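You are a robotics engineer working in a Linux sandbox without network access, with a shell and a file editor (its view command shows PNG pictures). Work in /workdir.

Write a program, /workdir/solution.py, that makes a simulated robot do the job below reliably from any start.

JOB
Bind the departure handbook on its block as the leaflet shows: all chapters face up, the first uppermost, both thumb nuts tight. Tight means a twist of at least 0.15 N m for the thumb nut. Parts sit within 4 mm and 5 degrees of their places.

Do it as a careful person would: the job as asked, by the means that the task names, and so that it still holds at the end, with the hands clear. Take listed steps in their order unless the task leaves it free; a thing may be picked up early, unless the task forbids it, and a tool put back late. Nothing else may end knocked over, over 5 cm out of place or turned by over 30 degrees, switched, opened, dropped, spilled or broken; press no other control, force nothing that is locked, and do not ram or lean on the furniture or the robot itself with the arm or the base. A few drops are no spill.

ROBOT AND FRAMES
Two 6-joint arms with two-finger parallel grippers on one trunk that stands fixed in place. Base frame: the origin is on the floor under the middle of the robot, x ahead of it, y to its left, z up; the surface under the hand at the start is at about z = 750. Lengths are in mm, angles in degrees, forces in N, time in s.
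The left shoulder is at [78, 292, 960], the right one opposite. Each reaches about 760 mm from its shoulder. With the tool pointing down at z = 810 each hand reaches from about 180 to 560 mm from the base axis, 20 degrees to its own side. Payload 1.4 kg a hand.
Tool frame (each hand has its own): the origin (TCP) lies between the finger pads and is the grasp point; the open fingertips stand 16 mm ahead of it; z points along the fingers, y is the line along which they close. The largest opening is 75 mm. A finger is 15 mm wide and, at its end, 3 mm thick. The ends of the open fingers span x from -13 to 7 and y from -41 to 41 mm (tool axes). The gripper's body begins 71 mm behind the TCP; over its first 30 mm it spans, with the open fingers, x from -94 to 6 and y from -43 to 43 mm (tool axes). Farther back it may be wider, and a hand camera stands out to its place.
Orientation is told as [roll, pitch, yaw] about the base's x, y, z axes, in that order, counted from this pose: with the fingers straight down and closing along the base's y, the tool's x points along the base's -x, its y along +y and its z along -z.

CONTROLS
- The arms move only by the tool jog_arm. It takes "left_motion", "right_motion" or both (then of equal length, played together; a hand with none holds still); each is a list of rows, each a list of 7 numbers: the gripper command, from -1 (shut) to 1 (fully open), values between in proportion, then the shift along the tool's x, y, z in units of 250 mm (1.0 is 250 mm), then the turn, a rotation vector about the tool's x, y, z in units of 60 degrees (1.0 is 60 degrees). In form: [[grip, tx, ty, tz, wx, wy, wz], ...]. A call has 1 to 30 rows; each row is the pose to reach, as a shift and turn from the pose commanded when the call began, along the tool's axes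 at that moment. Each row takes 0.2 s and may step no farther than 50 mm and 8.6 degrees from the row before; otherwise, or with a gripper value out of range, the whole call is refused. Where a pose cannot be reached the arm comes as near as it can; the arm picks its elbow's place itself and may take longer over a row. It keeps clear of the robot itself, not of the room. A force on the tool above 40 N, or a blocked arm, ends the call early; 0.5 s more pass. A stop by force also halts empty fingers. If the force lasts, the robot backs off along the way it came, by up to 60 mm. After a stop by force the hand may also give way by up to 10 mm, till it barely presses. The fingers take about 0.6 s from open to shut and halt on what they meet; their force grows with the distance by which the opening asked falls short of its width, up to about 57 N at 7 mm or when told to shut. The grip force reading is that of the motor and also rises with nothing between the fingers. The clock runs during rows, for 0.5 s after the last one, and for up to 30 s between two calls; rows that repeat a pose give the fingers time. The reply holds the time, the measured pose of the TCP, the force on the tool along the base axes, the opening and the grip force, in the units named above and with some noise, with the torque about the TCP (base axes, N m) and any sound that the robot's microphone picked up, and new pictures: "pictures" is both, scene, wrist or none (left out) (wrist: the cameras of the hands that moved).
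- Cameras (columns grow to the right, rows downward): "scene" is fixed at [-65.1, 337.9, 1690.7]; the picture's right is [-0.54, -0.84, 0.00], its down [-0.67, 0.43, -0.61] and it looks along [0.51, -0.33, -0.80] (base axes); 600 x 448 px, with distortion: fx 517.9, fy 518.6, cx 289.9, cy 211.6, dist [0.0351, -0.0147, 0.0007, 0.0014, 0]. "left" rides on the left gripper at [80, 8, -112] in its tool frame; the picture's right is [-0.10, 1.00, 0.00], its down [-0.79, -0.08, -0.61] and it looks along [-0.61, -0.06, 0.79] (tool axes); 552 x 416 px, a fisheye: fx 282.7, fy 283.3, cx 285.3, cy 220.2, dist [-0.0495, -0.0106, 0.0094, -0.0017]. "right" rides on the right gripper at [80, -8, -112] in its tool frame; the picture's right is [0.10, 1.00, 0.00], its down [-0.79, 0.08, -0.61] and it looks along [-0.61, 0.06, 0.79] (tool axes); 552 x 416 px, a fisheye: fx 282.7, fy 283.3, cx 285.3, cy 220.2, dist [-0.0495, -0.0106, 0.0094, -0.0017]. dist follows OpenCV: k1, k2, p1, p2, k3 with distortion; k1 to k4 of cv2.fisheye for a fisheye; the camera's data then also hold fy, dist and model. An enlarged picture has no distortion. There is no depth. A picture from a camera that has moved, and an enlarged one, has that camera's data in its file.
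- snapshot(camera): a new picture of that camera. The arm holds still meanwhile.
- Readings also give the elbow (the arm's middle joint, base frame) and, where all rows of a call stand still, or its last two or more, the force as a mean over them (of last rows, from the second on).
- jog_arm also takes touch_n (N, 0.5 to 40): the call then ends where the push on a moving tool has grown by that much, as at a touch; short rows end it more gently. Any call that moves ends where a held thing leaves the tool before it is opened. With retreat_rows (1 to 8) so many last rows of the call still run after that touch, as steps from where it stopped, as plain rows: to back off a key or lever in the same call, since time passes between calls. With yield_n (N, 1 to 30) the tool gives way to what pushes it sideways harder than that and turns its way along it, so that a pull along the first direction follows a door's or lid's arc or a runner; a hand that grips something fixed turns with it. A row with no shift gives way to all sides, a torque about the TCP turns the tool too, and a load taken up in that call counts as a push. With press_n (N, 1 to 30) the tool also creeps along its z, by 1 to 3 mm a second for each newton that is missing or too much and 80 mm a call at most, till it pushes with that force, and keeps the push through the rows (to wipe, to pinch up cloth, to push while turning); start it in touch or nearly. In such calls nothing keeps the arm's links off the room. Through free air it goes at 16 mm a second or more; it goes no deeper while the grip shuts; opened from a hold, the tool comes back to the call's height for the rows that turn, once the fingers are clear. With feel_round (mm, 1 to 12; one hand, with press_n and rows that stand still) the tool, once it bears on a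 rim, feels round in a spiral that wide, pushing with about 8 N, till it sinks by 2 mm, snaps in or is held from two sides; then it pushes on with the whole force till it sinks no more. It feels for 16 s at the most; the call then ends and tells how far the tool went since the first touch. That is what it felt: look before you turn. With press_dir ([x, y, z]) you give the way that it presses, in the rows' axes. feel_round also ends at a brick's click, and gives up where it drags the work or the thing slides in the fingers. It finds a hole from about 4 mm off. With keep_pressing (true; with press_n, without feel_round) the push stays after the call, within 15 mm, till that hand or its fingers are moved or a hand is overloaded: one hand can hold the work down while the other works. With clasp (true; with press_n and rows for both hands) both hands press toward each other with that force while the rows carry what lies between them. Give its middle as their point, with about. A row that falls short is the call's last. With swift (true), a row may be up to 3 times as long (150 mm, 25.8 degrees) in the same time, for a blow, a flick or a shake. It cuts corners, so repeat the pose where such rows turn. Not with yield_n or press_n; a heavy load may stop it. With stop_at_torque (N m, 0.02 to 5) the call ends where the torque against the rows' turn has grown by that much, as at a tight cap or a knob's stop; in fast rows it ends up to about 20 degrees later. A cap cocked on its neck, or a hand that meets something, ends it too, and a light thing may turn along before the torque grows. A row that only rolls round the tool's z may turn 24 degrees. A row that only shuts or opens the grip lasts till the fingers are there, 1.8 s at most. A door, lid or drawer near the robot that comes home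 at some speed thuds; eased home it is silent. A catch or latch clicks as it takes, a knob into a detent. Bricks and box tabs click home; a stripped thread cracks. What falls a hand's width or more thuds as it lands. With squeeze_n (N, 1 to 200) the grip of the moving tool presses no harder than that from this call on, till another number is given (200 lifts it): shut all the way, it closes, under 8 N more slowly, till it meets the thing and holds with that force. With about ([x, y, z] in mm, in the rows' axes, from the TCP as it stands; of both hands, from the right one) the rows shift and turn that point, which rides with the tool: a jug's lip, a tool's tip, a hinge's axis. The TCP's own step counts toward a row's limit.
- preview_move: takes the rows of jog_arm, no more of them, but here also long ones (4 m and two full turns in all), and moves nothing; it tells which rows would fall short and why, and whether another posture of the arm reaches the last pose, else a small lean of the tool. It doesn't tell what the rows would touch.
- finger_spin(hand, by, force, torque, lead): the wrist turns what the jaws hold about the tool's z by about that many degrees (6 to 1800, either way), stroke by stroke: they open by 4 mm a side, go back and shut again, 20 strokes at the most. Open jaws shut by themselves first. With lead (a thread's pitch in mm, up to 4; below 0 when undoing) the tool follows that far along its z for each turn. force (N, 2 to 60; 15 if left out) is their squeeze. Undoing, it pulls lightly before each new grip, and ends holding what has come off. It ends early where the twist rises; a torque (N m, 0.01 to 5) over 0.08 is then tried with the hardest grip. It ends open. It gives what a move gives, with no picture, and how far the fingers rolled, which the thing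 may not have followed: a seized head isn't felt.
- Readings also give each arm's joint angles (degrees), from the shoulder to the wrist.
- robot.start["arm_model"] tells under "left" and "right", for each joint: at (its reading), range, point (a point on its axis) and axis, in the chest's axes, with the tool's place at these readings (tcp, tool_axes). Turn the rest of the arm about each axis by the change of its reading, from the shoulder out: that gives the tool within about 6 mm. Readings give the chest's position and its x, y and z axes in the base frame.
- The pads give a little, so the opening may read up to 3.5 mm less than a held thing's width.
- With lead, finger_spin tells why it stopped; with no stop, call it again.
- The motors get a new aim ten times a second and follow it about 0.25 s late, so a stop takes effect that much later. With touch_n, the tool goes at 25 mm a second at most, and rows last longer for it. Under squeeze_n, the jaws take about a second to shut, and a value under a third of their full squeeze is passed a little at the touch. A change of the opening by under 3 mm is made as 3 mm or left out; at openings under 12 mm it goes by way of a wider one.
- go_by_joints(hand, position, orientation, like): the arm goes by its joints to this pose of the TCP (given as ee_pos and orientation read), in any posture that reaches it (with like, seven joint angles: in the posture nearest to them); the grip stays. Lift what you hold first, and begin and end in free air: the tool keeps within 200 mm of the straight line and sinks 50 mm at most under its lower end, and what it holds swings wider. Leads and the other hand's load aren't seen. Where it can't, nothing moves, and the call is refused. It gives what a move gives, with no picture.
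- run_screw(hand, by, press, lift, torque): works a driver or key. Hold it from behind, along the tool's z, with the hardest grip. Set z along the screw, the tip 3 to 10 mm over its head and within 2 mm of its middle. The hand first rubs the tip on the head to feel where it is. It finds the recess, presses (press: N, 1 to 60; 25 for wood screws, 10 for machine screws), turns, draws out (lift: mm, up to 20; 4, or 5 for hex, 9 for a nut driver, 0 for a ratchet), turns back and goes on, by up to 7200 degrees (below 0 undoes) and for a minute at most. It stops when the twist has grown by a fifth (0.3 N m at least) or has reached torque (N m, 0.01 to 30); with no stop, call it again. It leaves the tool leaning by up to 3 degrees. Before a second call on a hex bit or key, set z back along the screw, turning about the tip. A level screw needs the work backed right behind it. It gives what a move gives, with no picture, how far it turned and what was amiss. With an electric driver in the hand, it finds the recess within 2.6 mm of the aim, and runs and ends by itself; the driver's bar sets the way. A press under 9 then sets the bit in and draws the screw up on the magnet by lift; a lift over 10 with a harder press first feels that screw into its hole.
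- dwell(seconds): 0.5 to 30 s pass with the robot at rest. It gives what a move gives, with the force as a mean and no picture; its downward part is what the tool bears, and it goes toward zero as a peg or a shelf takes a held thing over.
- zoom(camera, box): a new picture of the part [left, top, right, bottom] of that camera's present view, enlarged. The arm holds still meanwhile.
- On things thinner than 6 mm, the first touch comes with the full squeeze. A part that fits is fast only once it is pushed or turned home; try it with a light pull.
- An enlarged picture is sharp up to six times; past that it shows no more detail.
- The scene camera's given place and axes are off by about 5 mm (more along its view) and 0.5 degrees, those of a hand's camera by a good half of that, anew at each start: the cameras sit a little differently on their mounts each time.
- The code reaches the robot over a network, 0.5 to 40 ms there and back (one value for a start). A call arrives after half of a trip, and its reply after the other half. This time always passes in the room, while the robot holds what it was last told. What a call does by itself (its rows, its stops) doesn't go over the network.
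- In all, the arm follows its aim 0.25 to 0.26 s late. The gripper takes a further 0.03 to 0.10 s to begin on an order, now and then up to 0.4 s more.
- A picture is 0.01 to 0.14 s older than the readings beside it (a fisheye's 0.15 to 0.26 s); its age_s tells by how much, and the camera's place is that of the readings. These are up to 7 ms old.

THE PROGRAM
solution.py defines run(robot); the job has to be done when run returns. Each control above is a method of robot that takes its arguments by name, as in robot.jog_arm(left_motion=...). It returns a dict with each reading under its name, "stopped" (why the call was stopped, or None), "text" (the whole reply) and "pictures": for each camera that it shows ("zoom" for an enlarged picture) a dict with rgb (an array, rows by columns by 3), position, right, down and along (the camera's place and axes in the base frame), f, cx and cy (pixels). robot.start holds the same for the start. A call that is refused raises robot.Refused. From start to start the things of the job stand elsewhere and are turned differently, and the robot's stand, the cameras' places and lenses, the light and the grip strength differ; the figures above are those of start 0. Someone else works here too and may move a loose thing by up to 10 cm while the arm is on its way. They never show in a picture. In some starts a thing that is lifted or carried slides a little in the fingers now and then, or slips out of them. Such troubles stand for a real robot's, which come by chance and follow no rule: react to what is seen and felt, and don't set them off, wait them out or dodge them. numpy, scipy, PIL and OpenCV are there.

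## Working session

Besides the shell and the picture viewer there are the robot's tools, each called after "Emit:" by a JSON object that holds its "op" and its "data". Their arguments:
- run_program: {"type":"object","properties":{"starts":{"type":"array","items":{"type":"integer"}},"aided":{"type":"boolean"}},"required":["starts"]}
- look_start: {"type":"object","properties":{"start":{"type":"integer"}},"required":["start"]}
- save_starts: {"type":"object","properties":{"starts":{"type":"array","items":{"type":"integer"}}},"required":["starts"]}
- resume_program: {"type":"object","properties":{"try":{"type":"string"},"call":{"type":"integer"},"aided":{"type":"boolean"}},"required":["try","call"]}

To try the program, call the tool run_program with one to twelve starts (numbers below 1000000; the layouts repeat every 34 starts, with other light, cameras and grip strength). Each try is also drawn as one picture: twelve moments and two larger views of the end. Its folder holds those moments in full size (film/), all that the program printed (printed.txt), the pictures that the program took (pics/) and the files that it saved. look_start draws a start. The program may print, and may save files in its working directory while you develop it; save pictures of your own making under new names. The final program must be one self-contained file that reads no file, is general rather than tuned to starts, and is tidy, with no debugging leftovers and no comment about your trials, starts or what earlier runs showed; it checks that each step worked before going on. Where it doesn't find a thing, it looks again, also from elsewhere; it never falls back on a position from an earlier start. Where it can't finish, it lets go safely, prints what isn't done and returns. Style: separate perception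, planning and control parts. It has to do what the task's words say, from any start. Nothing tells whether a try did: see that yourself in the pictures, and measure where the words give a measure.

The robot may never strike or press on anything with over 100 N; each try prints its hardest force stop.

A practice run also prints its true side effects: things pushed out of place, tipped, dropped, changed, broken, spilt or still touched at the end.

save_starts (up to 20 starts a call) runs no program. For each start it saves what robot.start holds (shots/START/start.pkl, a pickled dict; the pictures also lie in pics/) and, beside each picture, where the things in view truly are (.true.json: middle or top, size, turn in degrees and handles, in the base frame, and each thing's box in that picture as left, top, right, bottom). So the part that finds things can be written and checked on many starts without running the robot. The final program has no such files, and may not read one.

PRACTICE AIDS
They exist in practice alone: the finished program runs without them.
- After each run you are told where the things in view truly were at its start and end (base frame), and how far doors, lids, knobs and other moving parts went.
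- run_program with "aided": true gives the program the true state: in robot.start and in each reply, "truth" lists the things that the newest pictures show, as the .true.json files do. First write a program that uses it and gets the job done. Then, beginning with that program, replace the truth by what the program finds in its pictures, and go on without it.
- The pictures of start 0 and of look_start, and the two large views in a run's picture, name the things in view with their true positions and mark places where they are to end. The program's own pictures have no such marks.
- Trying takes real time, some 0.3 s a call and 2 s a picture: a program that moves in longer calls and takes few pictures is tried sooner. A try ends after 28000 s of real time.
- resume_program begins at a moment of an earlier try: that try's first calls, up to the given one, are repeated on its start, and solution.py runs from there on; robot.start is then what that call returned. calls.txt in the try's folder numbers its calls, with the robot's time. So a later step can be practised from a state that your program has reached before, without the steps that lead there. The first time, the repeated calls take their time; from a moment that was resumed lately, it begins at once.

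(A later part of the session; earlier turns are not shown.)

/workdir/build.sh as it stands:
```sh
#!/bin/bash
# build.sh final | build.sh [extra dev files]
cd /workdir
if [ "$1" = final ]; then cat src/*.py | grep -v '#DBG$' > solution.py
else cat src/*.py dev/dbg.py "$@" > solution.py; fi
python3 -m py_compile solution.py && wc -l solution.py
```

Emit:
{"op": "run_program", "data": {"starts": [271,272,273,276,277,281,283,285,288,291,302,304]}}

```text
start 271: the program ran to its end; ended at 1342 s after 786 calls; force stops 0; side effects: none; picture: runs/054_start271/film.png
truly, at the start (base frame, mm): daily life chapter middle [529.0, -338.0, 835.0], turned 142.0 degrees; enrolment chapter middle [509.0, -220.0, 835.0], turned 131.0 degrees; insurance chapter middle [540.0, -397.0, 835.0], turned 116.0 degrees; bank chapter middle [519.0, -279.0, 835.0], turned 100.0 degrees; housing chapter middle [504.0, -190.0, 835.0], turned 83.0 degrees; flight chapter middle [535.0, -368.0, 835.0], turned 69.0 degrees; visa chapter middle [514.0, -249.0, 835.0], turned 58.0 degrees; front cover middle [524.0, -308.0, 830.0], turned 100.0 degrees; clamping strip middle [549.0, 292.0, 772.0], turned -101.0 degrees; thumb nut middle [549.0, 332.0, 765.0], turned 7.0 degrees; thumb nut middle [623.0, 367.0, 762.0], turned -78.0 degrees; fastener board middle [554.0, 317.0, 760.0], turned -101.0 degrees; chapter sorter middle [522.0, -294.0, 778.0], turned -80.0 degrees; back cover middle [508.0, 119.0, 835.0], turned -90.0 degrees
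truly, at the end (base frame, mm): daily life chapter middle [506.0, 113.0, 815.0], turned -91.0 degrees; enrolment chapter middle [506.0, 113.0, 819.0], turned -91.0 degrees; insurance chapter middle [506.0, 114.0, 823.0], turned -91.0 degrees; bank chapter middle [506.0, 113.0, 827.0], turned -91.0 degrees; housing chapter middle [506.0, 114.0, 831.0], turned -91.0 degrees; flight chapter middle [506.0, 114.0, 835.0], turned -91.0 degrees; visa chapter middle [506.0, 113.0, 839.0], turned -91.0 degrees; front cover middle [505.0, 119.0, 842.0], turned -91.0 degrees; clamping strip middle [509.0, 180.0, 846.0], turned -90.0 degrees; thumb nut middle [548.0, 180.0, 855.0], turned -177.0 degrees; thumb nut middle [468.0, 181.0, 855.0], turned -154.0 degrees; back cover middle [508.0, 119.0, 835.0], turned -90.0 degrees; binding block middle [508.0, 120.0, 782.0], turned -90.0 degrees; chapter sorter middle [522.0, -294.0, 778.0], turned -80.0 degrees; fastener board middle [554.0, 317.0, 760.0], turned -101.0 degrees
The handbook is bound.

start 272: the program ran to its end; ended at 1267 s after 736 calls; force stops 0; side effects: none; picture: runs/054_start272/film.png
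truly, at the start (base frame, mm): daily life chapter middle [493.0, -190.0, 835.0], turned 140.0 degrees; enrolment chapter middle [475.0, -71.0, 835.0], turned 129.0 degrees; insurance chapter middle [502.0, -249.0, 835.0], turned 115.0 degrees; bank chapter middle [484.0, -131.0, 835.0], turned 99.0 degrees; housing chapter middle [470.0, -42.0, 835.0], turned 82.0 degrees; flight chapter middle [498.0, -220.0, 835.0], turned 68.0 degrees; visa chapter middle [480.0, -101.0, 835.0], turned 57.0 degrees; front cover middle [489.0, -160.0, 830.0], turned 99.0 degrees; clamping strip middle [477.0, 410.0, 772.0], turned -86.0 degrees; thumb nut middle [512.0, 486.0, 765.0], turned -105.0 degrees; thumb nut middle [564.0, 477.0, 765.0], turned -174.0 degrees; back cover middle [458.0, 269.0, 835.0], turned -90.0 degrees; binding block middle [458.0, 270.0, 782.0], turned -90.0 degrees; fastener board middle [476.0, 435.0, 760.0], turned -86.0 degrees; chapter sorter middle [486.0, -146.0, 778.0], turned -81.0 degrees
truly, at the end (base frame, mm): daily life chapter middle [456.0, 264.0, 815.0], turned -91.0 degrees; enrolment chapter middle [456.0, 264.0, 819.0], turned -91.0 degrees; insurance chapter middle [456.0, 264.0, 823.0], turned -91.0 degrees; bank chapter middle [456.0, 264.0, 827.0], turned -91.0 degrees; housing chapter middle [457.0, 264.0, 831.0], turned -90.0 degrees; flight chapter middle [456.0, 264.0, 835.0], turned -91.0 degrees; visa chapter middle [457.0, 264.0, 839.0], turned -91.0 degrees; front cover middle [456.0, 269.0, 842.0], turned -91.0 degrees; clamping strip middle [458.0, 331.0, 846.0], turned -90.0 degrees; thumb nut middle [418.0, 331.0, 855.0], turned 5.0 degrees; thumb nut middle [498.0, 331.0, 855.0], turned 53.0 degrees; back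 cover middle [458.0, 269.0, 835.0], turned -90.0 degrees; binding block middle [458.0, 270.0, 782.0], turned -90.0 degrees; chapter sorter middle [486.0, -146.0, 778.0], turned -81.0 degrees; fastener board middle [476.0, 435.0, 760.0], turned -86.0 degrees
Could not screw on the near thumb nut at try 1: the thumb nut does not sit square in the fingers
The handbook is bound.

start 273: the program ran to its end; ended at 1289 s after 743 calls; force stops 0; side effects: none; picture: runs/054_start273/film.png
truly, at the start (base frame, mm): daily life chapter middle [439.0, -242.0, 835.0], turned 122.0 degrees; enrolment chapter middle [460.0, -123.0, 835.0], turned 111.0 degrees; insurance chapter middle [429.0, -301.0, 835.0], turned 97.0 degrees; bank chapter middle [449.0, -183.0, 835.0], turned 80.0 degrees; housing chapter middle [465.0, -94.0, 835.0], turned 64.0 degrees; flight chapter middle [434.0, -271.0, 835.0], turned 49.0 degrees; visa chapter middle [454.0, -153.0, 835.0], turned 38.0 degrees; front cover middle [444.0, -212.0, 830.0], turned 80.0 degrees; clamping strip middle [460.0, 369.0, 772.0], turned -99.0 degrees; thumb nut middle [531.0, 429.0, 765.0], turned 46.0 degrees; thumb nut middle [563.0, 478.0, 757.0], turned -178.0 degrees; fastener board middle [463.0, 394.0, 760.0], turned -99.0 degrees; chapter sorter middle [447.0, -198.0, 778.0], turned -100.0 degrees; back cover middle [458.0, 219.0, 835.0], turned -90.0 degrees; binding block middle [458.0, 220.0, 782.0], turned -90.0 degrees
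truly, at the end (base frame, mm): daily life chapter middle [456.0, 214.0, 815.0], turned -91.0 degrees; enrolment chapter middle [456.0, 214.0, 819.0], turned -91.0 degrees; insurance chapter middle [456.0, 213.0, 823.0], turned -91.0 degrees; bank chapter middle [457.0, 214.0, 827.0], turned -91.0 degrees; housing chapter middle [457.0, 214.0, 831.0], turned -91.0 degrees; flight chapter middle [456.0, 214.0, 835.0], turned -91.0 degrees; visa chapter middle [456.0, 214.0, 839.0], turned -91.0 degrees; front cover middle [456.0, 219.0, 842.0], turned -92.0 degrees; clamping strip middle [459.0, 281.0, 846.0], turned -91.0 degrees; thumb nut middle [498.0, 280.0, 855.0], turned -101.0 degrees; thumb nut middle [418.0, 281.0, 855.0], turned 43.0 degrees; back cover middle [458.0, 219.0, 835.0], turned -90.0 degrees; binding block middle [458.0, 220.0, 782.0], turned -90.0 degrees; chapter sorter middle [447.0, -198.0, 778.0], turned -100.0 degrees; fastener board middle [463.0, 394.0, 760.0], turned -99.0 degrees
The handbook is bound.

start 276: the program ran to its end; ended at 1320 s after 767 calls; force stops 0; side effects: none; picture: runs/054_start276/film.png
truly, at the start (base frame, mm): daily life chapter middle [496.0, -294.0, 835.0], turned 146.0 degrees; enrolment chapter middle [466.0, -178.0, 835.0], turned 135.0 degrees; insurance chapter middle [510.0, -353.0, 835.0], turned 121.0 degrees; bank chapter middle [481.0, -236.0, 835.0], turned 104.0 degrees; housing chapter middle [459.0, -149.0, 835.0], turned 88.0 degrees; flight chapter middle [503.0, -324.0, 835.0], turned 74.0 degrees; visa chapter middle [473.0, -207.0, 835.0], turned 63.0 degrees; front cover middle [488.0, -265.0, 830.0], turned 104.0 degrees; clamping strip middle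 [475.0, 330.0, 772.0], turned -85.0 degrees; thumb nut middle [473.0, 397.0, 765.0], turned -16.0 degrees; thumb nut middle [368.0, 406.0, 763.0], turned 46.0 degrees; back cover middle [458.0, 169.0, 835.0], turned -90.0 degrees; binding block middle [458.0, 170.0, 782.0], turned -90.0 degrees; chapter sorter middle [485.0, -251.0, 778.0], turned -76.0 degrees; fastener board middle [473.0, 354.0, 760.0], turned -85.0 degrees
truly, at the end (base frame, mm): daily life chapter middle [457.0, 164.0, 815.0], turned -91.0 degrees; enrolment chapter middle [456.0, 164.0, 819.0], turned -91.0 degrees; insurance chapter middle [456.0, 164.0, 823.0], turned -91.0 degrees; bank chapter middle [456.0, 164.0, 827.0], turned -91.0 degrees; housing chapter middle [456.0, 164.0, 831.0], turned -91.0 degrees; flight chapter middle [456.0, 164.0, 835.0], turned -91.0 degrees; visa chapter middle [456.0, 164.0, 839.0], turned -91.0 degrees; front cover middle [456.0, 169.0, 842.0], turned -91.0 degrees; clamping strip middle [459.0, 231.0, 846.0], turned -91.0 degrees; thumb nut middle [419.0, 231.0, 855.0], turned -83.0 degrees; thumb nut middle [499.0, 231.0, 855.0], turned -126.0 degrees; back cover middle [458.0, 169.0, 835.0], turned -90.0 degrees; binding block middle [458.0, 170.0, 782.0], turned -90.0 degrees; chapter sorter middle [485.0, -251.0, 778.0], turned -76.0 degrees; fastener board middle [473.0, 355.0, 760.0], turned -85.0 degrees
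The handbook is bound.

start 277: the program ran to its end; ended at 1234 s after 729 calls; force stops 0; side effects: none; picture: runs/054_start277/film.png
truly, at the start (base frame, mm): daily life chapter middle [429.0, -237.0, 835.0], turned 127.0 degrees; enrolment chapter middle [440.0, -118.0, 835.0], turned 116.0 degrees; insurance chapter middle [424.0, -297.0, 835.0], turned 101.0 degrees; bank chapter middle [435.0, -177.0, 835.0], turned 85.0 degrees; housing chapter middle [443.0, -88.0, 835.0], turned 68.0 degrees; flight chapter middle [427.0, -267.0, 835.0], turned 54.0 degrees; visa chapter middle [437.0, -148.0, 835.0], turned 43.0 degrees; front cover middle [432.0, -207.0, 830.0], turned 85.0 degrees; clamping strip middle [404.0, 349.0, 772.0], turned -90.0 degrees; thumb nut middle [513.0, 412.0, 762.0], turned 11.0 degrees; thumb nut middle [406.0, 403.0, 765.0], turned 69.0 degrees; back cover middle [408.0, 219.0, 835.0], turned -90.0 degrees; binding block middle [408.0, 220.0, 782.0], turned -90.0 degrees; fastener board middle [404.0, 374.0, 760.0], turned -90.0 degrees; chapter sorter middle [433.0, -193.0, 778.0], turned -95.0 degrees
truly, at the end (base frame, mm): daily life chapter middle [407.0, 214.0, 815.0], turned -91.0 degrees; enrolment chapter middle [406.0, 214.0, 819.0], turned -91.0 degrees; insurance chapter middle [406.0, 214.0, 823.0], turned -91.0 degrees; bank chapter middle [406.0, 214.0, 827.0], turned -91.0 degrees; housing chapter middle [406.0, 214.0, 831.0], turned -91.0 degrees; flight chapter middle [406.0, 214.0, 835.0], turned -91.0 degrees; visa chapter middle [407.0, 214.0, 839.0], turned -91.0 degrees; front cover middle [407.0, 219.0, 842.0], turned -91.0 degrees; clamping strip middle [409.0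, 281.0, 846.0], turned -91.0 degrees; thumb nut middle [449.0, 281.0, 855.0], turned -59.0 degrees; thumb nut middle [369.0, 281.0, 855.0], turned 26.0 degrees; back cover middle [408.0, 219.0, 835.0], turned -90.0 degrees; binding block middle [408.0, 220.0, 782.0], turned -90.0 degrees; fastener board middle [404.0, 374.0, 760.0], turned -90.0 degrees; chapter sorter middle [433.0, -193.0, 778.0], turned -95.0 degrees
Could not screw on the far thumb nut at try 1: the thumb nut is not where it was seen
The handbook is bound.

start 281: the program ran to its end; ended at 1153 s after 679 calls; force stops 0; side effects: none; picture: runs/054_start281/film.png
truly, at the start (base frame, mm): daily life chapter middle [445.0, -290.0, 835.0], turned 133.0 degrees; enrolment chapter middle [442.0, -170.0, 835.0], turned 122.0 degrees; insurance chapter middle [446.0, -350.0, 835.0], turned 108.0 degrees; bank chapter middle [444.0, -230.0, 835.0], turned 91.0 degrees; housing chapter middle [442.0, -140.0, 835.0], turned 75.0 degrees; flight chapter middle [446.0, -320.0, 835.0], turned 61.0 degrees; visa chapter middle [443.0, -200.0, 835.0], turned 50.0 degrees; front cover middle [444.0, -260.0, 830.0], turned 91.0 degrees; clamping strip middle [408.0, 335.0, 772.0], turned -90.0 degrees; thumb nut middle [366.0, 435.0, 757.0], turned 156.0 degrees; thumb nut middle [306.0, 291.0, 757.0], turned 144.0 degrees; back cover middle [408.0, 169.0, 835.0], turned -90.0 degrees; binding block middle [408.0, 170.0, 782.0], turned -90.0 degrees; chapter sorter middle [444.0, -246.0, 778.0], turned -89.0 degrees; fastener board middle [408.0, 360.0, 760.0], turned -90.0 degrees
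truly, at the end (base frame, mm): daily life chapter middle [407.0, 164.0, 815.0], turned -91.0 degrees; enrolment chapter middle [407.0, 163.0, 819.0], turned -91.0 degrees; insurance chapter middle [406.0, 164.0, 823.0], turned -91.0 degrees; bank chapter middle [407.0, 163.0, 827.0], turned -91.0 degrees; housing chapter middle [407.0, 164.0, 831.0], turned -91.0 degrees; flight chapter middle [407.0, 164.0, 835.0], turned -91.0 degrees; visa chapter middle [406.0, 164.0, 839.0], turned -91.0 degrees; front cover middle [407.0, 169.0, 842.0], turned -91.0 degrees; clamping strip middle [409.0, 231.0, 846.0], turned -91.0 degrees; thumb nut middle [369.0, 231.0, 855.0], turned 45.0 degrees; thumb nut middle [449.0, 231.0, 855.0], turned 18.0 degrees; back cover middle [408.0, 169.0, 835.0], turned -90.0 degrees; binding block middle [408.0, 170.0, 782.0], turned -90.0 degrees; chapter sorter middle [444.0, -246.0, 778.0], turned -89.0 degrees; fastener board middle [408.0, 360.0, 760.0], turned -90.0 degrees
The handbook is bound.

start 283: the program ran to its end; ended at 1325 s after 780 calls; force stops 0; side effects: none; picture: runs/054_start283/film.png
truly, at the start (base frame, mm): daily life chapter middle [474.0, -395.0, 835.0], turned 136.0 degrees; enrolment chapter middle [465.0, -276.0, 835.0], turned 125.0 degrees; insurance chapter middle [479.0, -455.0, 835.0], turned 111.0 degrees; bank chapter middle [469.0, -336.0, 835.0], turned 95.0 degrees; housing chapter middle [462.0, -246.0, 835.0], turned 78.0 degrees; flight chapter middle [477.0, -425.0, 835.0], turned 64.0 degrees; visa chapter middle [467.0, -306.0, 835.0], turned 53.0 degrees; front cover middle [472.0, -365.0, 830.0], turned 95.0 degrees; clamping strip middle [460.0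, 238.0, 772.0], turned -86.0 degrees; thumb nut middle [438.0, 323.0, 762.0], turned -109.0 degrees; thumb nut middle [508.0, 201.0, 762.0], turned -28.0 degrees; fastener board middle [458.0, 263.0, 760.0], turned -86.0 degrees; back cover middle [458.0, 69.0, 835.0], turned -90.0 degrees; binding block middle [458.0, 70.0, 782.0], turned -90.0 degrees; chapter sorter middle [471.0, -351.0, 778.0], turned -85.0 degrees
truly, at the end (base frame, mm): daily life chapter middle [457.0, 63.0, 815.0], turned -91.0 degrees; enrolment chapter middle [457.0, 64.0, 819.0], turned -91.0 degrees; insurance chapter middle [457.0, 64.0, 823.0], turned -91.0 degrees; bank chapter middle [457.0, 64.0, 827.0], turned -91.0 degrees; housing chapter middle [457.0, 64.0, 831.0], turned -91.0 degrees; flight chapter middle [457.0, 64.0, 835.0], turned -91.0 degrees; visa chapter middle [456.0, 63.0, 839.0], turned -91.0 degrees; front cover middle [457.0, 69.0, 842.0], turned -91.0 degrees; clamping strip middle [459.0, 131.0, 846.0], turned -91.0 degrees; thumb nut middle [419.0, 131.0, 855.0], turned 132.0 degrees; thumb nut middle [499.0, 131.0, 855.0], turned -180.0 degrees; back cover middle [458.0, 69.0, 835.0], turned -90.0 degrees; binding block middle [458.0, 70.0, 782.0], turned -90.0 degrees; chapter sorter middle [471.0, -351.0, 778.0], turned -85.0 degrees; fastener board middle [458.0, 263.0, 760.0], turned -86.0 degrees
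Could not put on the bank chapter at try 1: the right arm was stopped: stopped in row 6 (right hand): the held thing left the tool; the commanded pose is now the measured one
The handbook is bound.

start 285: the program ran to its end; ended at 1157 s after 674 calls; force stops 0; side effects: none; picture: runs/054_start285/film.png
truly, at the start (base frame, mm): daily life chapter middle [470.0, -342.0, 835.0], turned 126.0 degrees; enrolment chapter middle [483.0, -223.0, 835.0], turned 115.0 degrees; insurance chapter middle [464.0, -402.0, 835.0], turned 100.0 degrees; bank chapter middle [477.0, -283.0, 835.0], turned 84.0 degrees; housing chapter middle [486.0, -193.0, 835.0], turned 67.0 degrees; flight chapter middle [467.0, -372.0, 835.0], turned 53.0 degrees; visa chapter middle [480.0, -253.0, 835.0], turned 42.0 degrees; front cover middle [474.0, -313.0, 830.0], turned 84.0 degrees; clamping strip middle [514.0, 277.0, 772.0], turned -90.0 degrees; thumb nut middle [551.0, 323.0, 765.0], turned -21.0 degrees; thumb nut middle [518.0, 378.0, 757.0], turned -151.0 degrees; back cover middle [458.0, 119.0, 835.0], turned -90.0 degrees; binding block middle [458.0, 120.0, 782.0], turned -90.0 degrees; chapter sorter middle [475.0, -298.0, 778.0], turned -96.0 degrees; fastener board middle [515.0, 302.0, 760.0], turned -90.0 degrees
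truly, at the end (base frame, mm): daily life chapter middle [456.0, 114.0, 815.0], turned -91.0 degrees; enrolment chapter middle [456.0, 114.0, 819.0], turned -91.0 degrees; insurance chapter middle [456.0, 114.0, 823.0], turned -91.0 degrees; bank chapter middle [456.0, 114.0, 827.0], turned -91.0 degrees; housing chapter middle [456.0, 113.0, 831.0], turned -91.0 degrees; flight chapter middle [456.0, 113.0, 835.0], turned -91.0 degrees; visa chapter middle [456.0, 114.0, 839.0], turned -91.0 degrees; front cover middle [456.0, 118.0, 842.0], turned -91.0 degrees; clamping strip middle [459.0, 182.0, 846.0], turned -91.0 degrees; thumb nut middle [498.0, 181.0, 855.0], turned -127.0 degrees; thumb nut middle [418.0, 181.0, 855.0], turned 113.0 degrees; back cover middle [458.0, 119.0, 835.0], turned -90.0 degrees; binding block middle [458.0, 120.0, 782.0], turned -90.0 degrees; chapter sorter middle [475.0, -298.0, 778.0], turned -96.0 degrees; fastener board middle [515.0, 302.0, 760.0], turned -90.0 degrees
The handbook is bound.

start 288: the program ran to its end; ended at 1319 s after 780 calls; force stops 0; side effects: none; picture: runs/054_start288/film.png
truly, at the start (base frame, mm): daily life chapter middle [487.0, -287.0, 835.0], turned 134.0 degrees; enrolment chapter middle [482.0, -167.0, 835.0], turned 123.0 degrees; insurance chapter middle [490.0, -347.0, 835.0], turned 109.0 degrees; bank chapter middle [485.0, -227.0, 835.0], turned 93.0 degrees; housing chapter middle [480.0, -137.0, 835.0], turned 76.0 degrees; flight chapter middle [489.0, -317.0, 835.0], turned 62.0 degrees; visa chapter middle [483.0, -197.0, 835.0], turned 51.0 degrees; front cover middle [486.0, -257.0, 830.0], turned 93.0 degrees; clamping strip middle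 [455.0, 336.0, 772.0], turned -108.0 degrees; thumb nut middle [370.0, 419.0, 763.0], turned 48.0 degrees; thumb nut middle [438.0, 430.0, 763.0], turned 24.0 degrees; back cover middle [458.0, 169.0, 835.0], turned -90.0 degrees; binding block middle [458.0, 170.0, 782.0], turned -90.0 degrees; chapter sorter middle [485.0, -243.0, 778.0], turned -87.0 degrees; fastener board middle [463.0, 359.0, 760.0], turned -108.0 degrees
truly, at the end (base frame, mm): daily life chapter middle [456.0, 164.0, 815.0], turned -91.0 degrees; enrolment chapter middle [456.0, 164.0, 819.0], turned -91.0 degrees; insurance chapter middle [456.0, 164.0, 823.0], turned -91.0 degrees; bank chapter middle [456.0, 164.0, 827.0], turned -91.0 degrees; housing chapter middle [456.0, 164.0, 831.0], turned -91.0 degrees; flight chapter middle [457.0, 164.0, 835.0], turned -91.0 degrees; visa chapter middle [456.0, 164.0, 839.0], turned -91.0 degrees; front cover middle [456.0, 169.0, 842.0], turned -92.0 degrees; clamping strip middle [458.0, 231.0, 846.0], turned -91.0 degrees; thumb nut middle [498.0, 231.0, 855.0], turned 41.0 degrees; thumb nut middle [418.0, 231.0, 855.0], turned -42.0 degrees; back cover middle [458.0, 169.0, 835.0], turned -91.0 degrees; binding block middle [458.0, 170.0, 782.0], turned -90.0 degrees; chapter sorter middle [485.0, -243.0, 778.0], turned -87.0 degrees; fastener board middle [463.0, 359.0, 760.0], turned -108.0 degrees
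Could not put on the front cover at try 1: the right arm was stopped: stopped in row 8 (right hand): the held thing left the tool; the commanded pose is now the measured one
Could not screw on the near thumb nut at try 1: the left arm was stopped: stopped in row 7 (left hand): the held thing left the tool; the commanded pose is now the measured one
The handbook is bound.

start 291: the program ran to its end; ended at 1207 s after 707 calls; force stops 0; side effects: none; picture: runs/054_start291/film.png
truly, at the start (base frame, mm): daily life chapter middle [461.0, -344.0, 835.0], turned 142.0 degrees; enrolment chapter middle [439.0, -226.0, 835.0], turned 131.0 degrees; insurance chapter middle [472.0, -403.0, 835.0], turned 117.0 degrees; bank chapter middle [450.0, -285.0, 835.0], turned 100.0 degrees; housing chapter middle [434.0, -196.0, 835.0], turned 84.0 degrees; flight chapter middle [466.0, -373.0, 835.0], turned 70.0 degrees; visa chapter middle [444.0, -255.0, 835.0], turned 59.0 degrees; front cover middle [455.0, -314.0, 830.0], turned 100.0 degrees; clamping strip middle [438.0, 286.0, 772.0], turned -85.0 degrees; thumb nut middle [466.0, 353.0, 765.0], turned -172.0 degrees; thumb nut middle [353.0, 365.0, 763.0], turned -123.0 degrees; back cover middle [408.0, 119.0, 835.0], turned -90.0 degrees; binding block middle [408.0, 120.0, 782.0], turned -90.0 degrees; chapter sorter middle [453.0, -300.0, 778.0], turned -80.0 degrees; fastener board middle [436.0, 311.0, 760.0], turned -85.0 degrees
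truly, at the end (base frame, mm): daily life chapter middle [406.0, 113.0, 815.0], turned -91.0 degrees; enrolment chapter middle [406.0, 113.0, 819.0], turned -91.0 degrees; insurance chapter middle [406.0, 113.0, 823.0], turned -91.0 degrees; bank chapter middle [407.0, 114.0, 827.0], turned -90.0 degrees; housing chapter middle [406.0, 114.0, 831.0], turned -91.0 degrees; flight chapter middle [406.0, 114.0, 835.0], turned -91.0 degrees; visa chapter middle [406.0, 114.0, 839.0], turned -91.0 degrees; front cover middle [406.0, 119.0, 842.0], turned -91.0 degrees; clamping strip middle [409.0, 181.0, 846.0], turned -90.0 degrees; thumb nut middle [368.0, 181.0, 855.0], turned 122.0 degrees; thumb nut middle [448.0, 181.0, 855.0], turned 127.0 degrees; back cover middle [408.0, 119.0, 835.0], turned -90.0 degrees; binding block middle [408.0, 120.0, 782.0], turned -90.0 degrees; chapter sorter middle [453.0, -300.0, 778.0], turned -80.0 degrees; fastener board middle [436.0, 311.0, 760.0], turned -85.0 degrees
The handbook is bound.

start 302: the program ran to its end; ended at 1231 s after 711 calls; force stops 0; side effects: none; picture: runs/054_start302/film.png
truly, at the start (base frame, mm): daily life chapter middle [452.0, -196.0, 835.0], turned 127.0 degrees; enrolment chapter middle [461.0, -76.0, 835.0], turned 116.0 degrees; insurance chapter middle [447.0, -256.0, 835.0], turned 102.0 degrees; bank chapter middle [456.0, -136.0, 835.0], turned 86.0 degrees; housing chapter middle [463.0, -47.0, 835.0], turned 69.0 degrees; flight chapter middle [449.0, -226.0, 835.0], turned 55.0 degrees; visa chapter middle [459.0, -106.0, 835.0], turned 44.0 degrees; front cover middle [454.0, -166.0, 830.0], turned 86.0 degrees; clamping strip middle [458.0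, 435.0, 772.0], turned -90.0 degrees; thumb nut middle [356.0, 389.0, 757.0], turned -41.0 degrees; thumb nut middle [518.0, 396.0, 762.0], turned -114.0 degrees; back cover middle [458.0, 269.0, 835.0], turned -90.0 degrees; binding block middle [458.0, 270.0, 782.0], turned -90.0 degrees; chapter sorter middle [455.0, -152.0, 778.0], turned -94.0 degrees; fastener board middle [458.0, 460.0, 760.0], turned -90.0 degrees
truly, at the end (base frame, mm): daily life chapter middle [456.0, 264.0, 815.0], turned -92.0 degrees; enrolment chapter middle [456.0, 264.0, 819.0], turned -92.0 degrees; insurance chapter middle [457.0, 264.0, 823.0], turned -91.0 degrees; bank chapter middle [457.0, 264.0, 827.0], turned -91.0 degrees; housing chapter middle [456.0, 264.0, 831.0], turned -91.0 degrees; flight chapter middle [457.0, 264.0, 835.0], turned -91.0 degrees; visa chapter middle [457.0, 263.0, 839.0], turned -91.0 degrees; front cover middle [456.0, 269.0, 842.0], turned -92.0 degrees; clamping strip middle [459.0, 331.0, 846.0], turned -91.0 degrees; thumb nut middle [499.0, 331.0, 855.0], turned -128.0 degrees; thumb nut middle [419.0, 331.0, 855.0], turned 176.0 degrees; back cover middle [458.0, 269.0, 835.0], turned -91.0 degrees; binding block middle [458.0, 270.0, 782.0], turned -90.0 degrees; chapter sorter middle [455.0, -152.0, 778.0], turned -94.0 degrees; fastener board middle [458.0, 460.0, 760.0], turned -90.0 degrees
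The handbook is bound.

start 304: the program ran to its end; ended at 1327 s after 779 calls; force stops 0; side effects: none; picture: runs/054_start304/film.png
truly, at the start (base frame, mm): daily life chapter middle [429.0, -288.0, 835.0], turned 131.0 degrees; enrolment chapter middle [431.0, -168.0, 835.0], turned 120.0 degrees; insurance chapter middle [428.0, -348.0, 835.0], turned 106.0 degrees; bank chapter middle [430.0, -228.0, 835.0], turned 89.0 degrees; housing chapter middle [432.0, -138.0, 835.0], turned 72.0 degrees; flight chapter middle [429.0, -318.0, 835.0], turned 58.0 degrees; visa chapter middle [431.0, -198.0, 835.0], turned 47.0 degrees; front cover middle [430.0, -258.0, 830.0], turned 89.0 degrees; clamping strip middle [491.0, 361.0, 772.0], turned -123.0 degrees; thumb nut middle [386.0, 385.0, 762.0], turned -32.0 degrees; thumb nut middle [563.0, 419.0, 762.0], turned -108.0 degrees; back cover middle [458.0, 169.0, 835.0], turned -90.0 degrees; binding block middle [458.0, 170.0, 782.0], turned -90.0 degrees; chapter sorter middle [430.0, -244.0, 778.0], turned -91.0 degrees
truly, at the end (base frame, mm): daily life chapter middle [458.0, 164.0, 815.0], turned -90.0 degrees; enrolment chapter middle [457.0, 164.0, 819.0], turned -91.0 degrees; insurance chapter middle [457.0, 164.0, 823.0], turned -91.0 degrees; bank chapter middle [457.0, 164.0, 827.0], turned -91.0 degrees; housing chapter middle [457.0, 164.0, 831.0], turned -91.0 degrees; flight chapter middle [457.0, 164.0, 835.0], turned -91.0 degrees; visa chapter middle [457.0, 164.0, 839.0], turned -91.0 degrees; front cover middle [456.0, 169.0, 842.0], turned -92.0 degrees; clamping strip middle [459.0, 231.0, 846.0], turned -90.0 degrees; thumb nut middle [499.0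, 231.0, 855.0], turned -114.0 degrees; thumb nut middle [419.0, 231.0, 855.0], turned 173.0 degrees; back cover middle [458.0, 169.0, 835.0], turned -90.0 degrees; binding block middle [458.0, 170.0, 782.0], turned -90.0 degrees; chapter sorter middle [430.0, -244.0, 778.0], turned -91.0 degrees; fastener board middle [504.0, 382.0, 760.0], turned -123.0 degrees
Could not screw on the near thumb nut at try 1: the thumb nut is not where it was seen
The handbook is bound.
```

```bash
cd /workdir; for s in 272 277 304; do echo "== $s"; grep -B5 -A5 TROUBLE runs/054_start$s/log.txt | grep "^loose\|^held\|TROUBLE\|^nut\|^setdown\|^shut" | cut -c1-130; done; echo; grep -c "DOWN.* 14$" runs/054_*/log.txt | tr '\n' ' '; grep -h -B2 "DOWN.* 14$" runs/054_*/log.txt | grep DOWN | cut -c1-100; cat dev/twsum.sh; diff -r src src_054 && echo same
```

```text
== 272
shut 23.6 [1.6 0.3 0.6] [-0.3 -0.1 0. ]
held [2.12 0.43 0.8 ] 27.93 [np.float32(-0.34643674)] 0.66
setdown [447.35 451.79 756.14] yaw 50.14 lean 0.0 tilt 27.93 [1.2 0.5 4.4] [-0.61 -0.21 3.99] []
TROUBLE the thumb nut does not sit square in the fingers
== 277
setdown [404.1 401.94 755.12] yaw 51.06 lean 0.0 tilt 26.99 [0.1 -1.7 3.4] [-0.19 0.56 -0.8 ] []
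loose [402.1 396.9 764. ] 21.29 [np.float32(-0.14509249)] 0.94
TROUBLE the thumb nut is not where it was seen
loose [358.26 388.29 762.98] 4.11 [np.float32(-0.10480547)] 0.96
nut [358.5 389.5 764.08] 0.94 0.96 yaw 50.29 lean 0.27 bore [np.float32(-0.07191002)] (np.float64(47.6), -19, 0, np.float64(64.3),
== 304
setdown [462.45 437.82 751.23] yaw 47.67 lean 0.0 tilt 36.11 [2.2 0.4 4.4] [0.74 -0.47 2.51] []
loose [463.36 431. 763.43] 1.06 [np.float32(-0.20849705)] 0.87
TROUBLE the thumb nut is not where it was seen
loose [487.96 370.27 762.03] 0.83 [np.float32(-0.056685448)] 0.94
nut [486.42 373.56 763.94] 1.06 0.97 yaw 48.89 lean 0.44 bore [np.float32(-0.36972618)] (np.float64(47.9), 81, 0, np.float64(64.2)

runs/054_start271/log.txt:0 runs/054_start272/log.txt:2 runs/054_start273/log.txt:0 runs/054_start276/log.txt:1 runs/054_start277/log.txt:0 runs/054_start281/log.txt:0 runs/054_start283/log.txt:0 runs/054_start285/log.txt:0 runs/054_start288/log.txt:0 runs/054_start291/log.txt:0 runs/054_start302/log.txt:1 runs/054_start304/log.txt:0 DOWN [0. 0. 0.] [0.35 1.87 -2.22] [-6. -1.4 4.7] 9
DOWN [0. 0. 0.] [0.13 1.63 -5.38] [-8.2 -0.4 3.7] 14
DOWN [0. 0. 0.] [-0.04 0.44 -2.35] [-9.4 -0.6 4.8] 9
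DOWN [0. 0. 0.] [-0.34 1.09 -7.79] [-5.9 -0.9 5.6] 14
DOWN [0. 0. 0.] [-0.16 0.16 -2.03] [-6.9 1.4 1.9] 9
DOWN [0. 0. 0.] [-1.16 -0.05 -6.33] [-4.8 0.6 2.9] 14
DOWN [0. 0. 0.] [-1.01 -0.52 -2.19] [-7.1 -0.7 5.2] 9
DOWN [0. 0. 0.] [-1.11 0.5 -7.73] [-12.1 -0.7 4.5] 14
#!/bin/bash
# twsum.sh run-prefix : twists (x100), * where the nut truly did not turn
for d in /workdir/runs/$1*; do python3 - $d <<'PY'
import sys
print('##',sys.argv[1].split('/')[-1],end='')
last=None
for l in open(sys.argv[1]+'/log.txt'):
    w=l.split()
    if w[0]=='hard': print(f"\n {'NF'[int(w[1])]} {float(w[2]):.0f}N:",end='');last=None
    if w[0]=='tighten':
        y=None if w[2]=='-' else float(w[2])
        print(f" {round(float(w[1])*100)}"+('*' if None not in(y,last) and abs((y-last+180)%360-180)<=1 else ''),end='');last=y
    if w[0]=='TROUBLE' or 'crack' in l or w[0]=='=====' and 'again' in l: print('\n',l.strip()[:110],end='')
print()
PY
done
same
```

View /workdir/runs/054_start288/film.png

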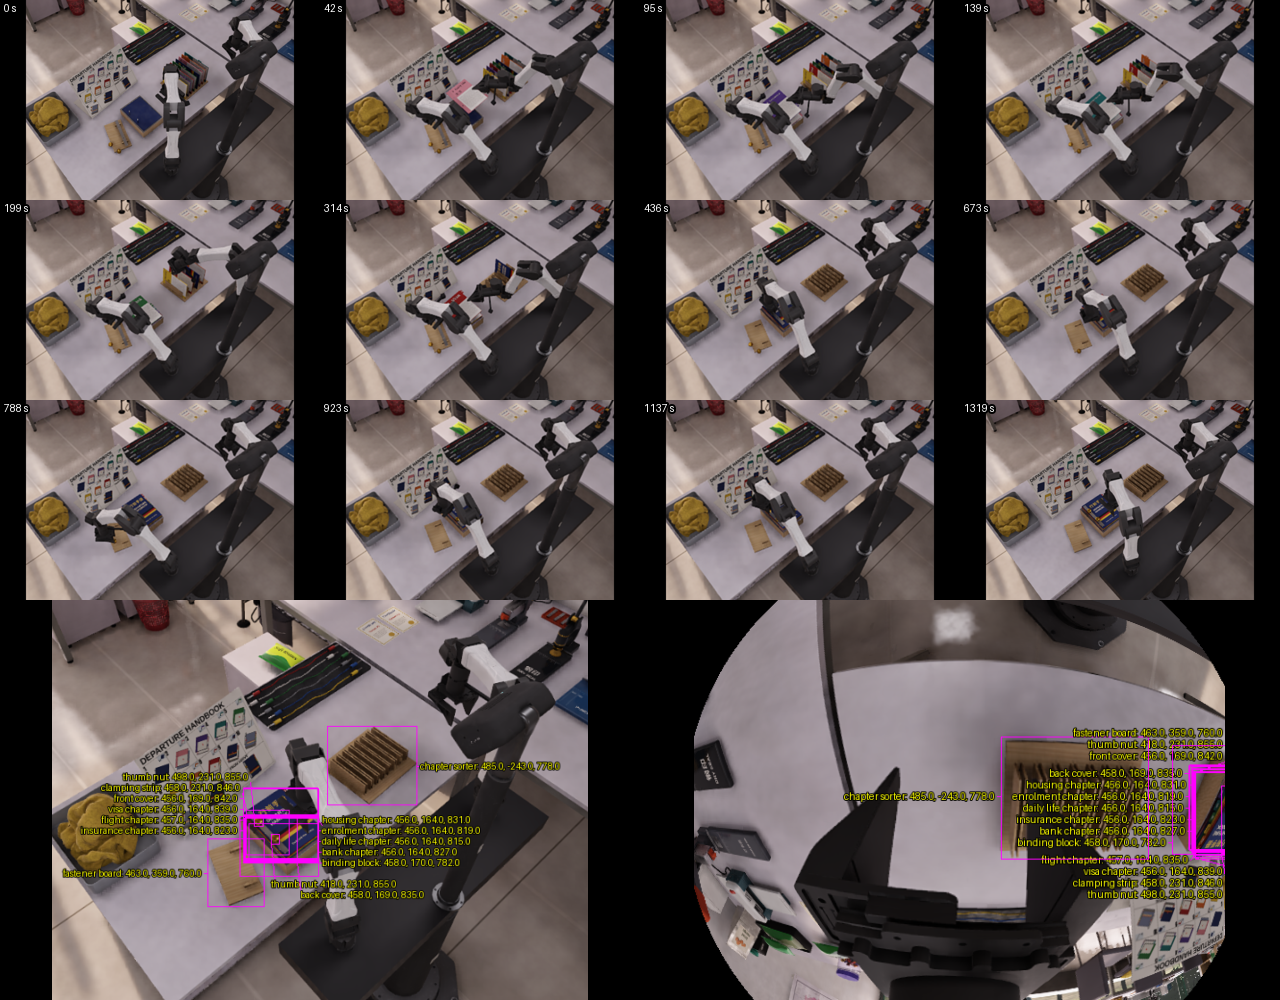

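```bash
cd /workdir; python3 - <<'E'
import glob,numpy as np
M=[]
for f in sorted(glob.glob('runs/05[34]_*/log.txt')):
    last={}
    for l in open(f):
        w=l.split()
        if w[0]=='hard': p=int(w[1]);last[p]=[]
        if w[0]=='tighten': last[p].append(float(w[1]))
    M+=[(np.median(t),max(t)) for t in last.values()]
M=np.array(M);print(len(M),'median twist',M[:,0].min(),M[:,0].max(),'peak',M[:,1].min(),M[:,1].max())
E
grep -il "crack" runs/05[34]_*/log.txt; ./build.sh final; cp solution.py out/final_055.py; awk 'length>100' solution.py; grep -n "DBG\|dbg\|note(\|tag(\|BORE\|HEAD\|open(\|truth\|pickle" solution.py; python3 -c "
import solution
print([(s,s%34) for s in (312,316,318,320,323,326,328,331,332,333,335,337)])"; ls runs | sed 's/.*start//' | sort -n | uniq | tail -5 | tr '\n' ' '
```

```text
48 median twist 0.23 0.515 peak 0.44 0.77
2056 solution.py
[(312, 6), (316, 10), (318, 12), (320, 14), (323, 17), (326, 20), (328, 22), (331, 25), (332, 26), (333, 27), (335, 29), (337, 31)]
285 288 291 302 304 
```

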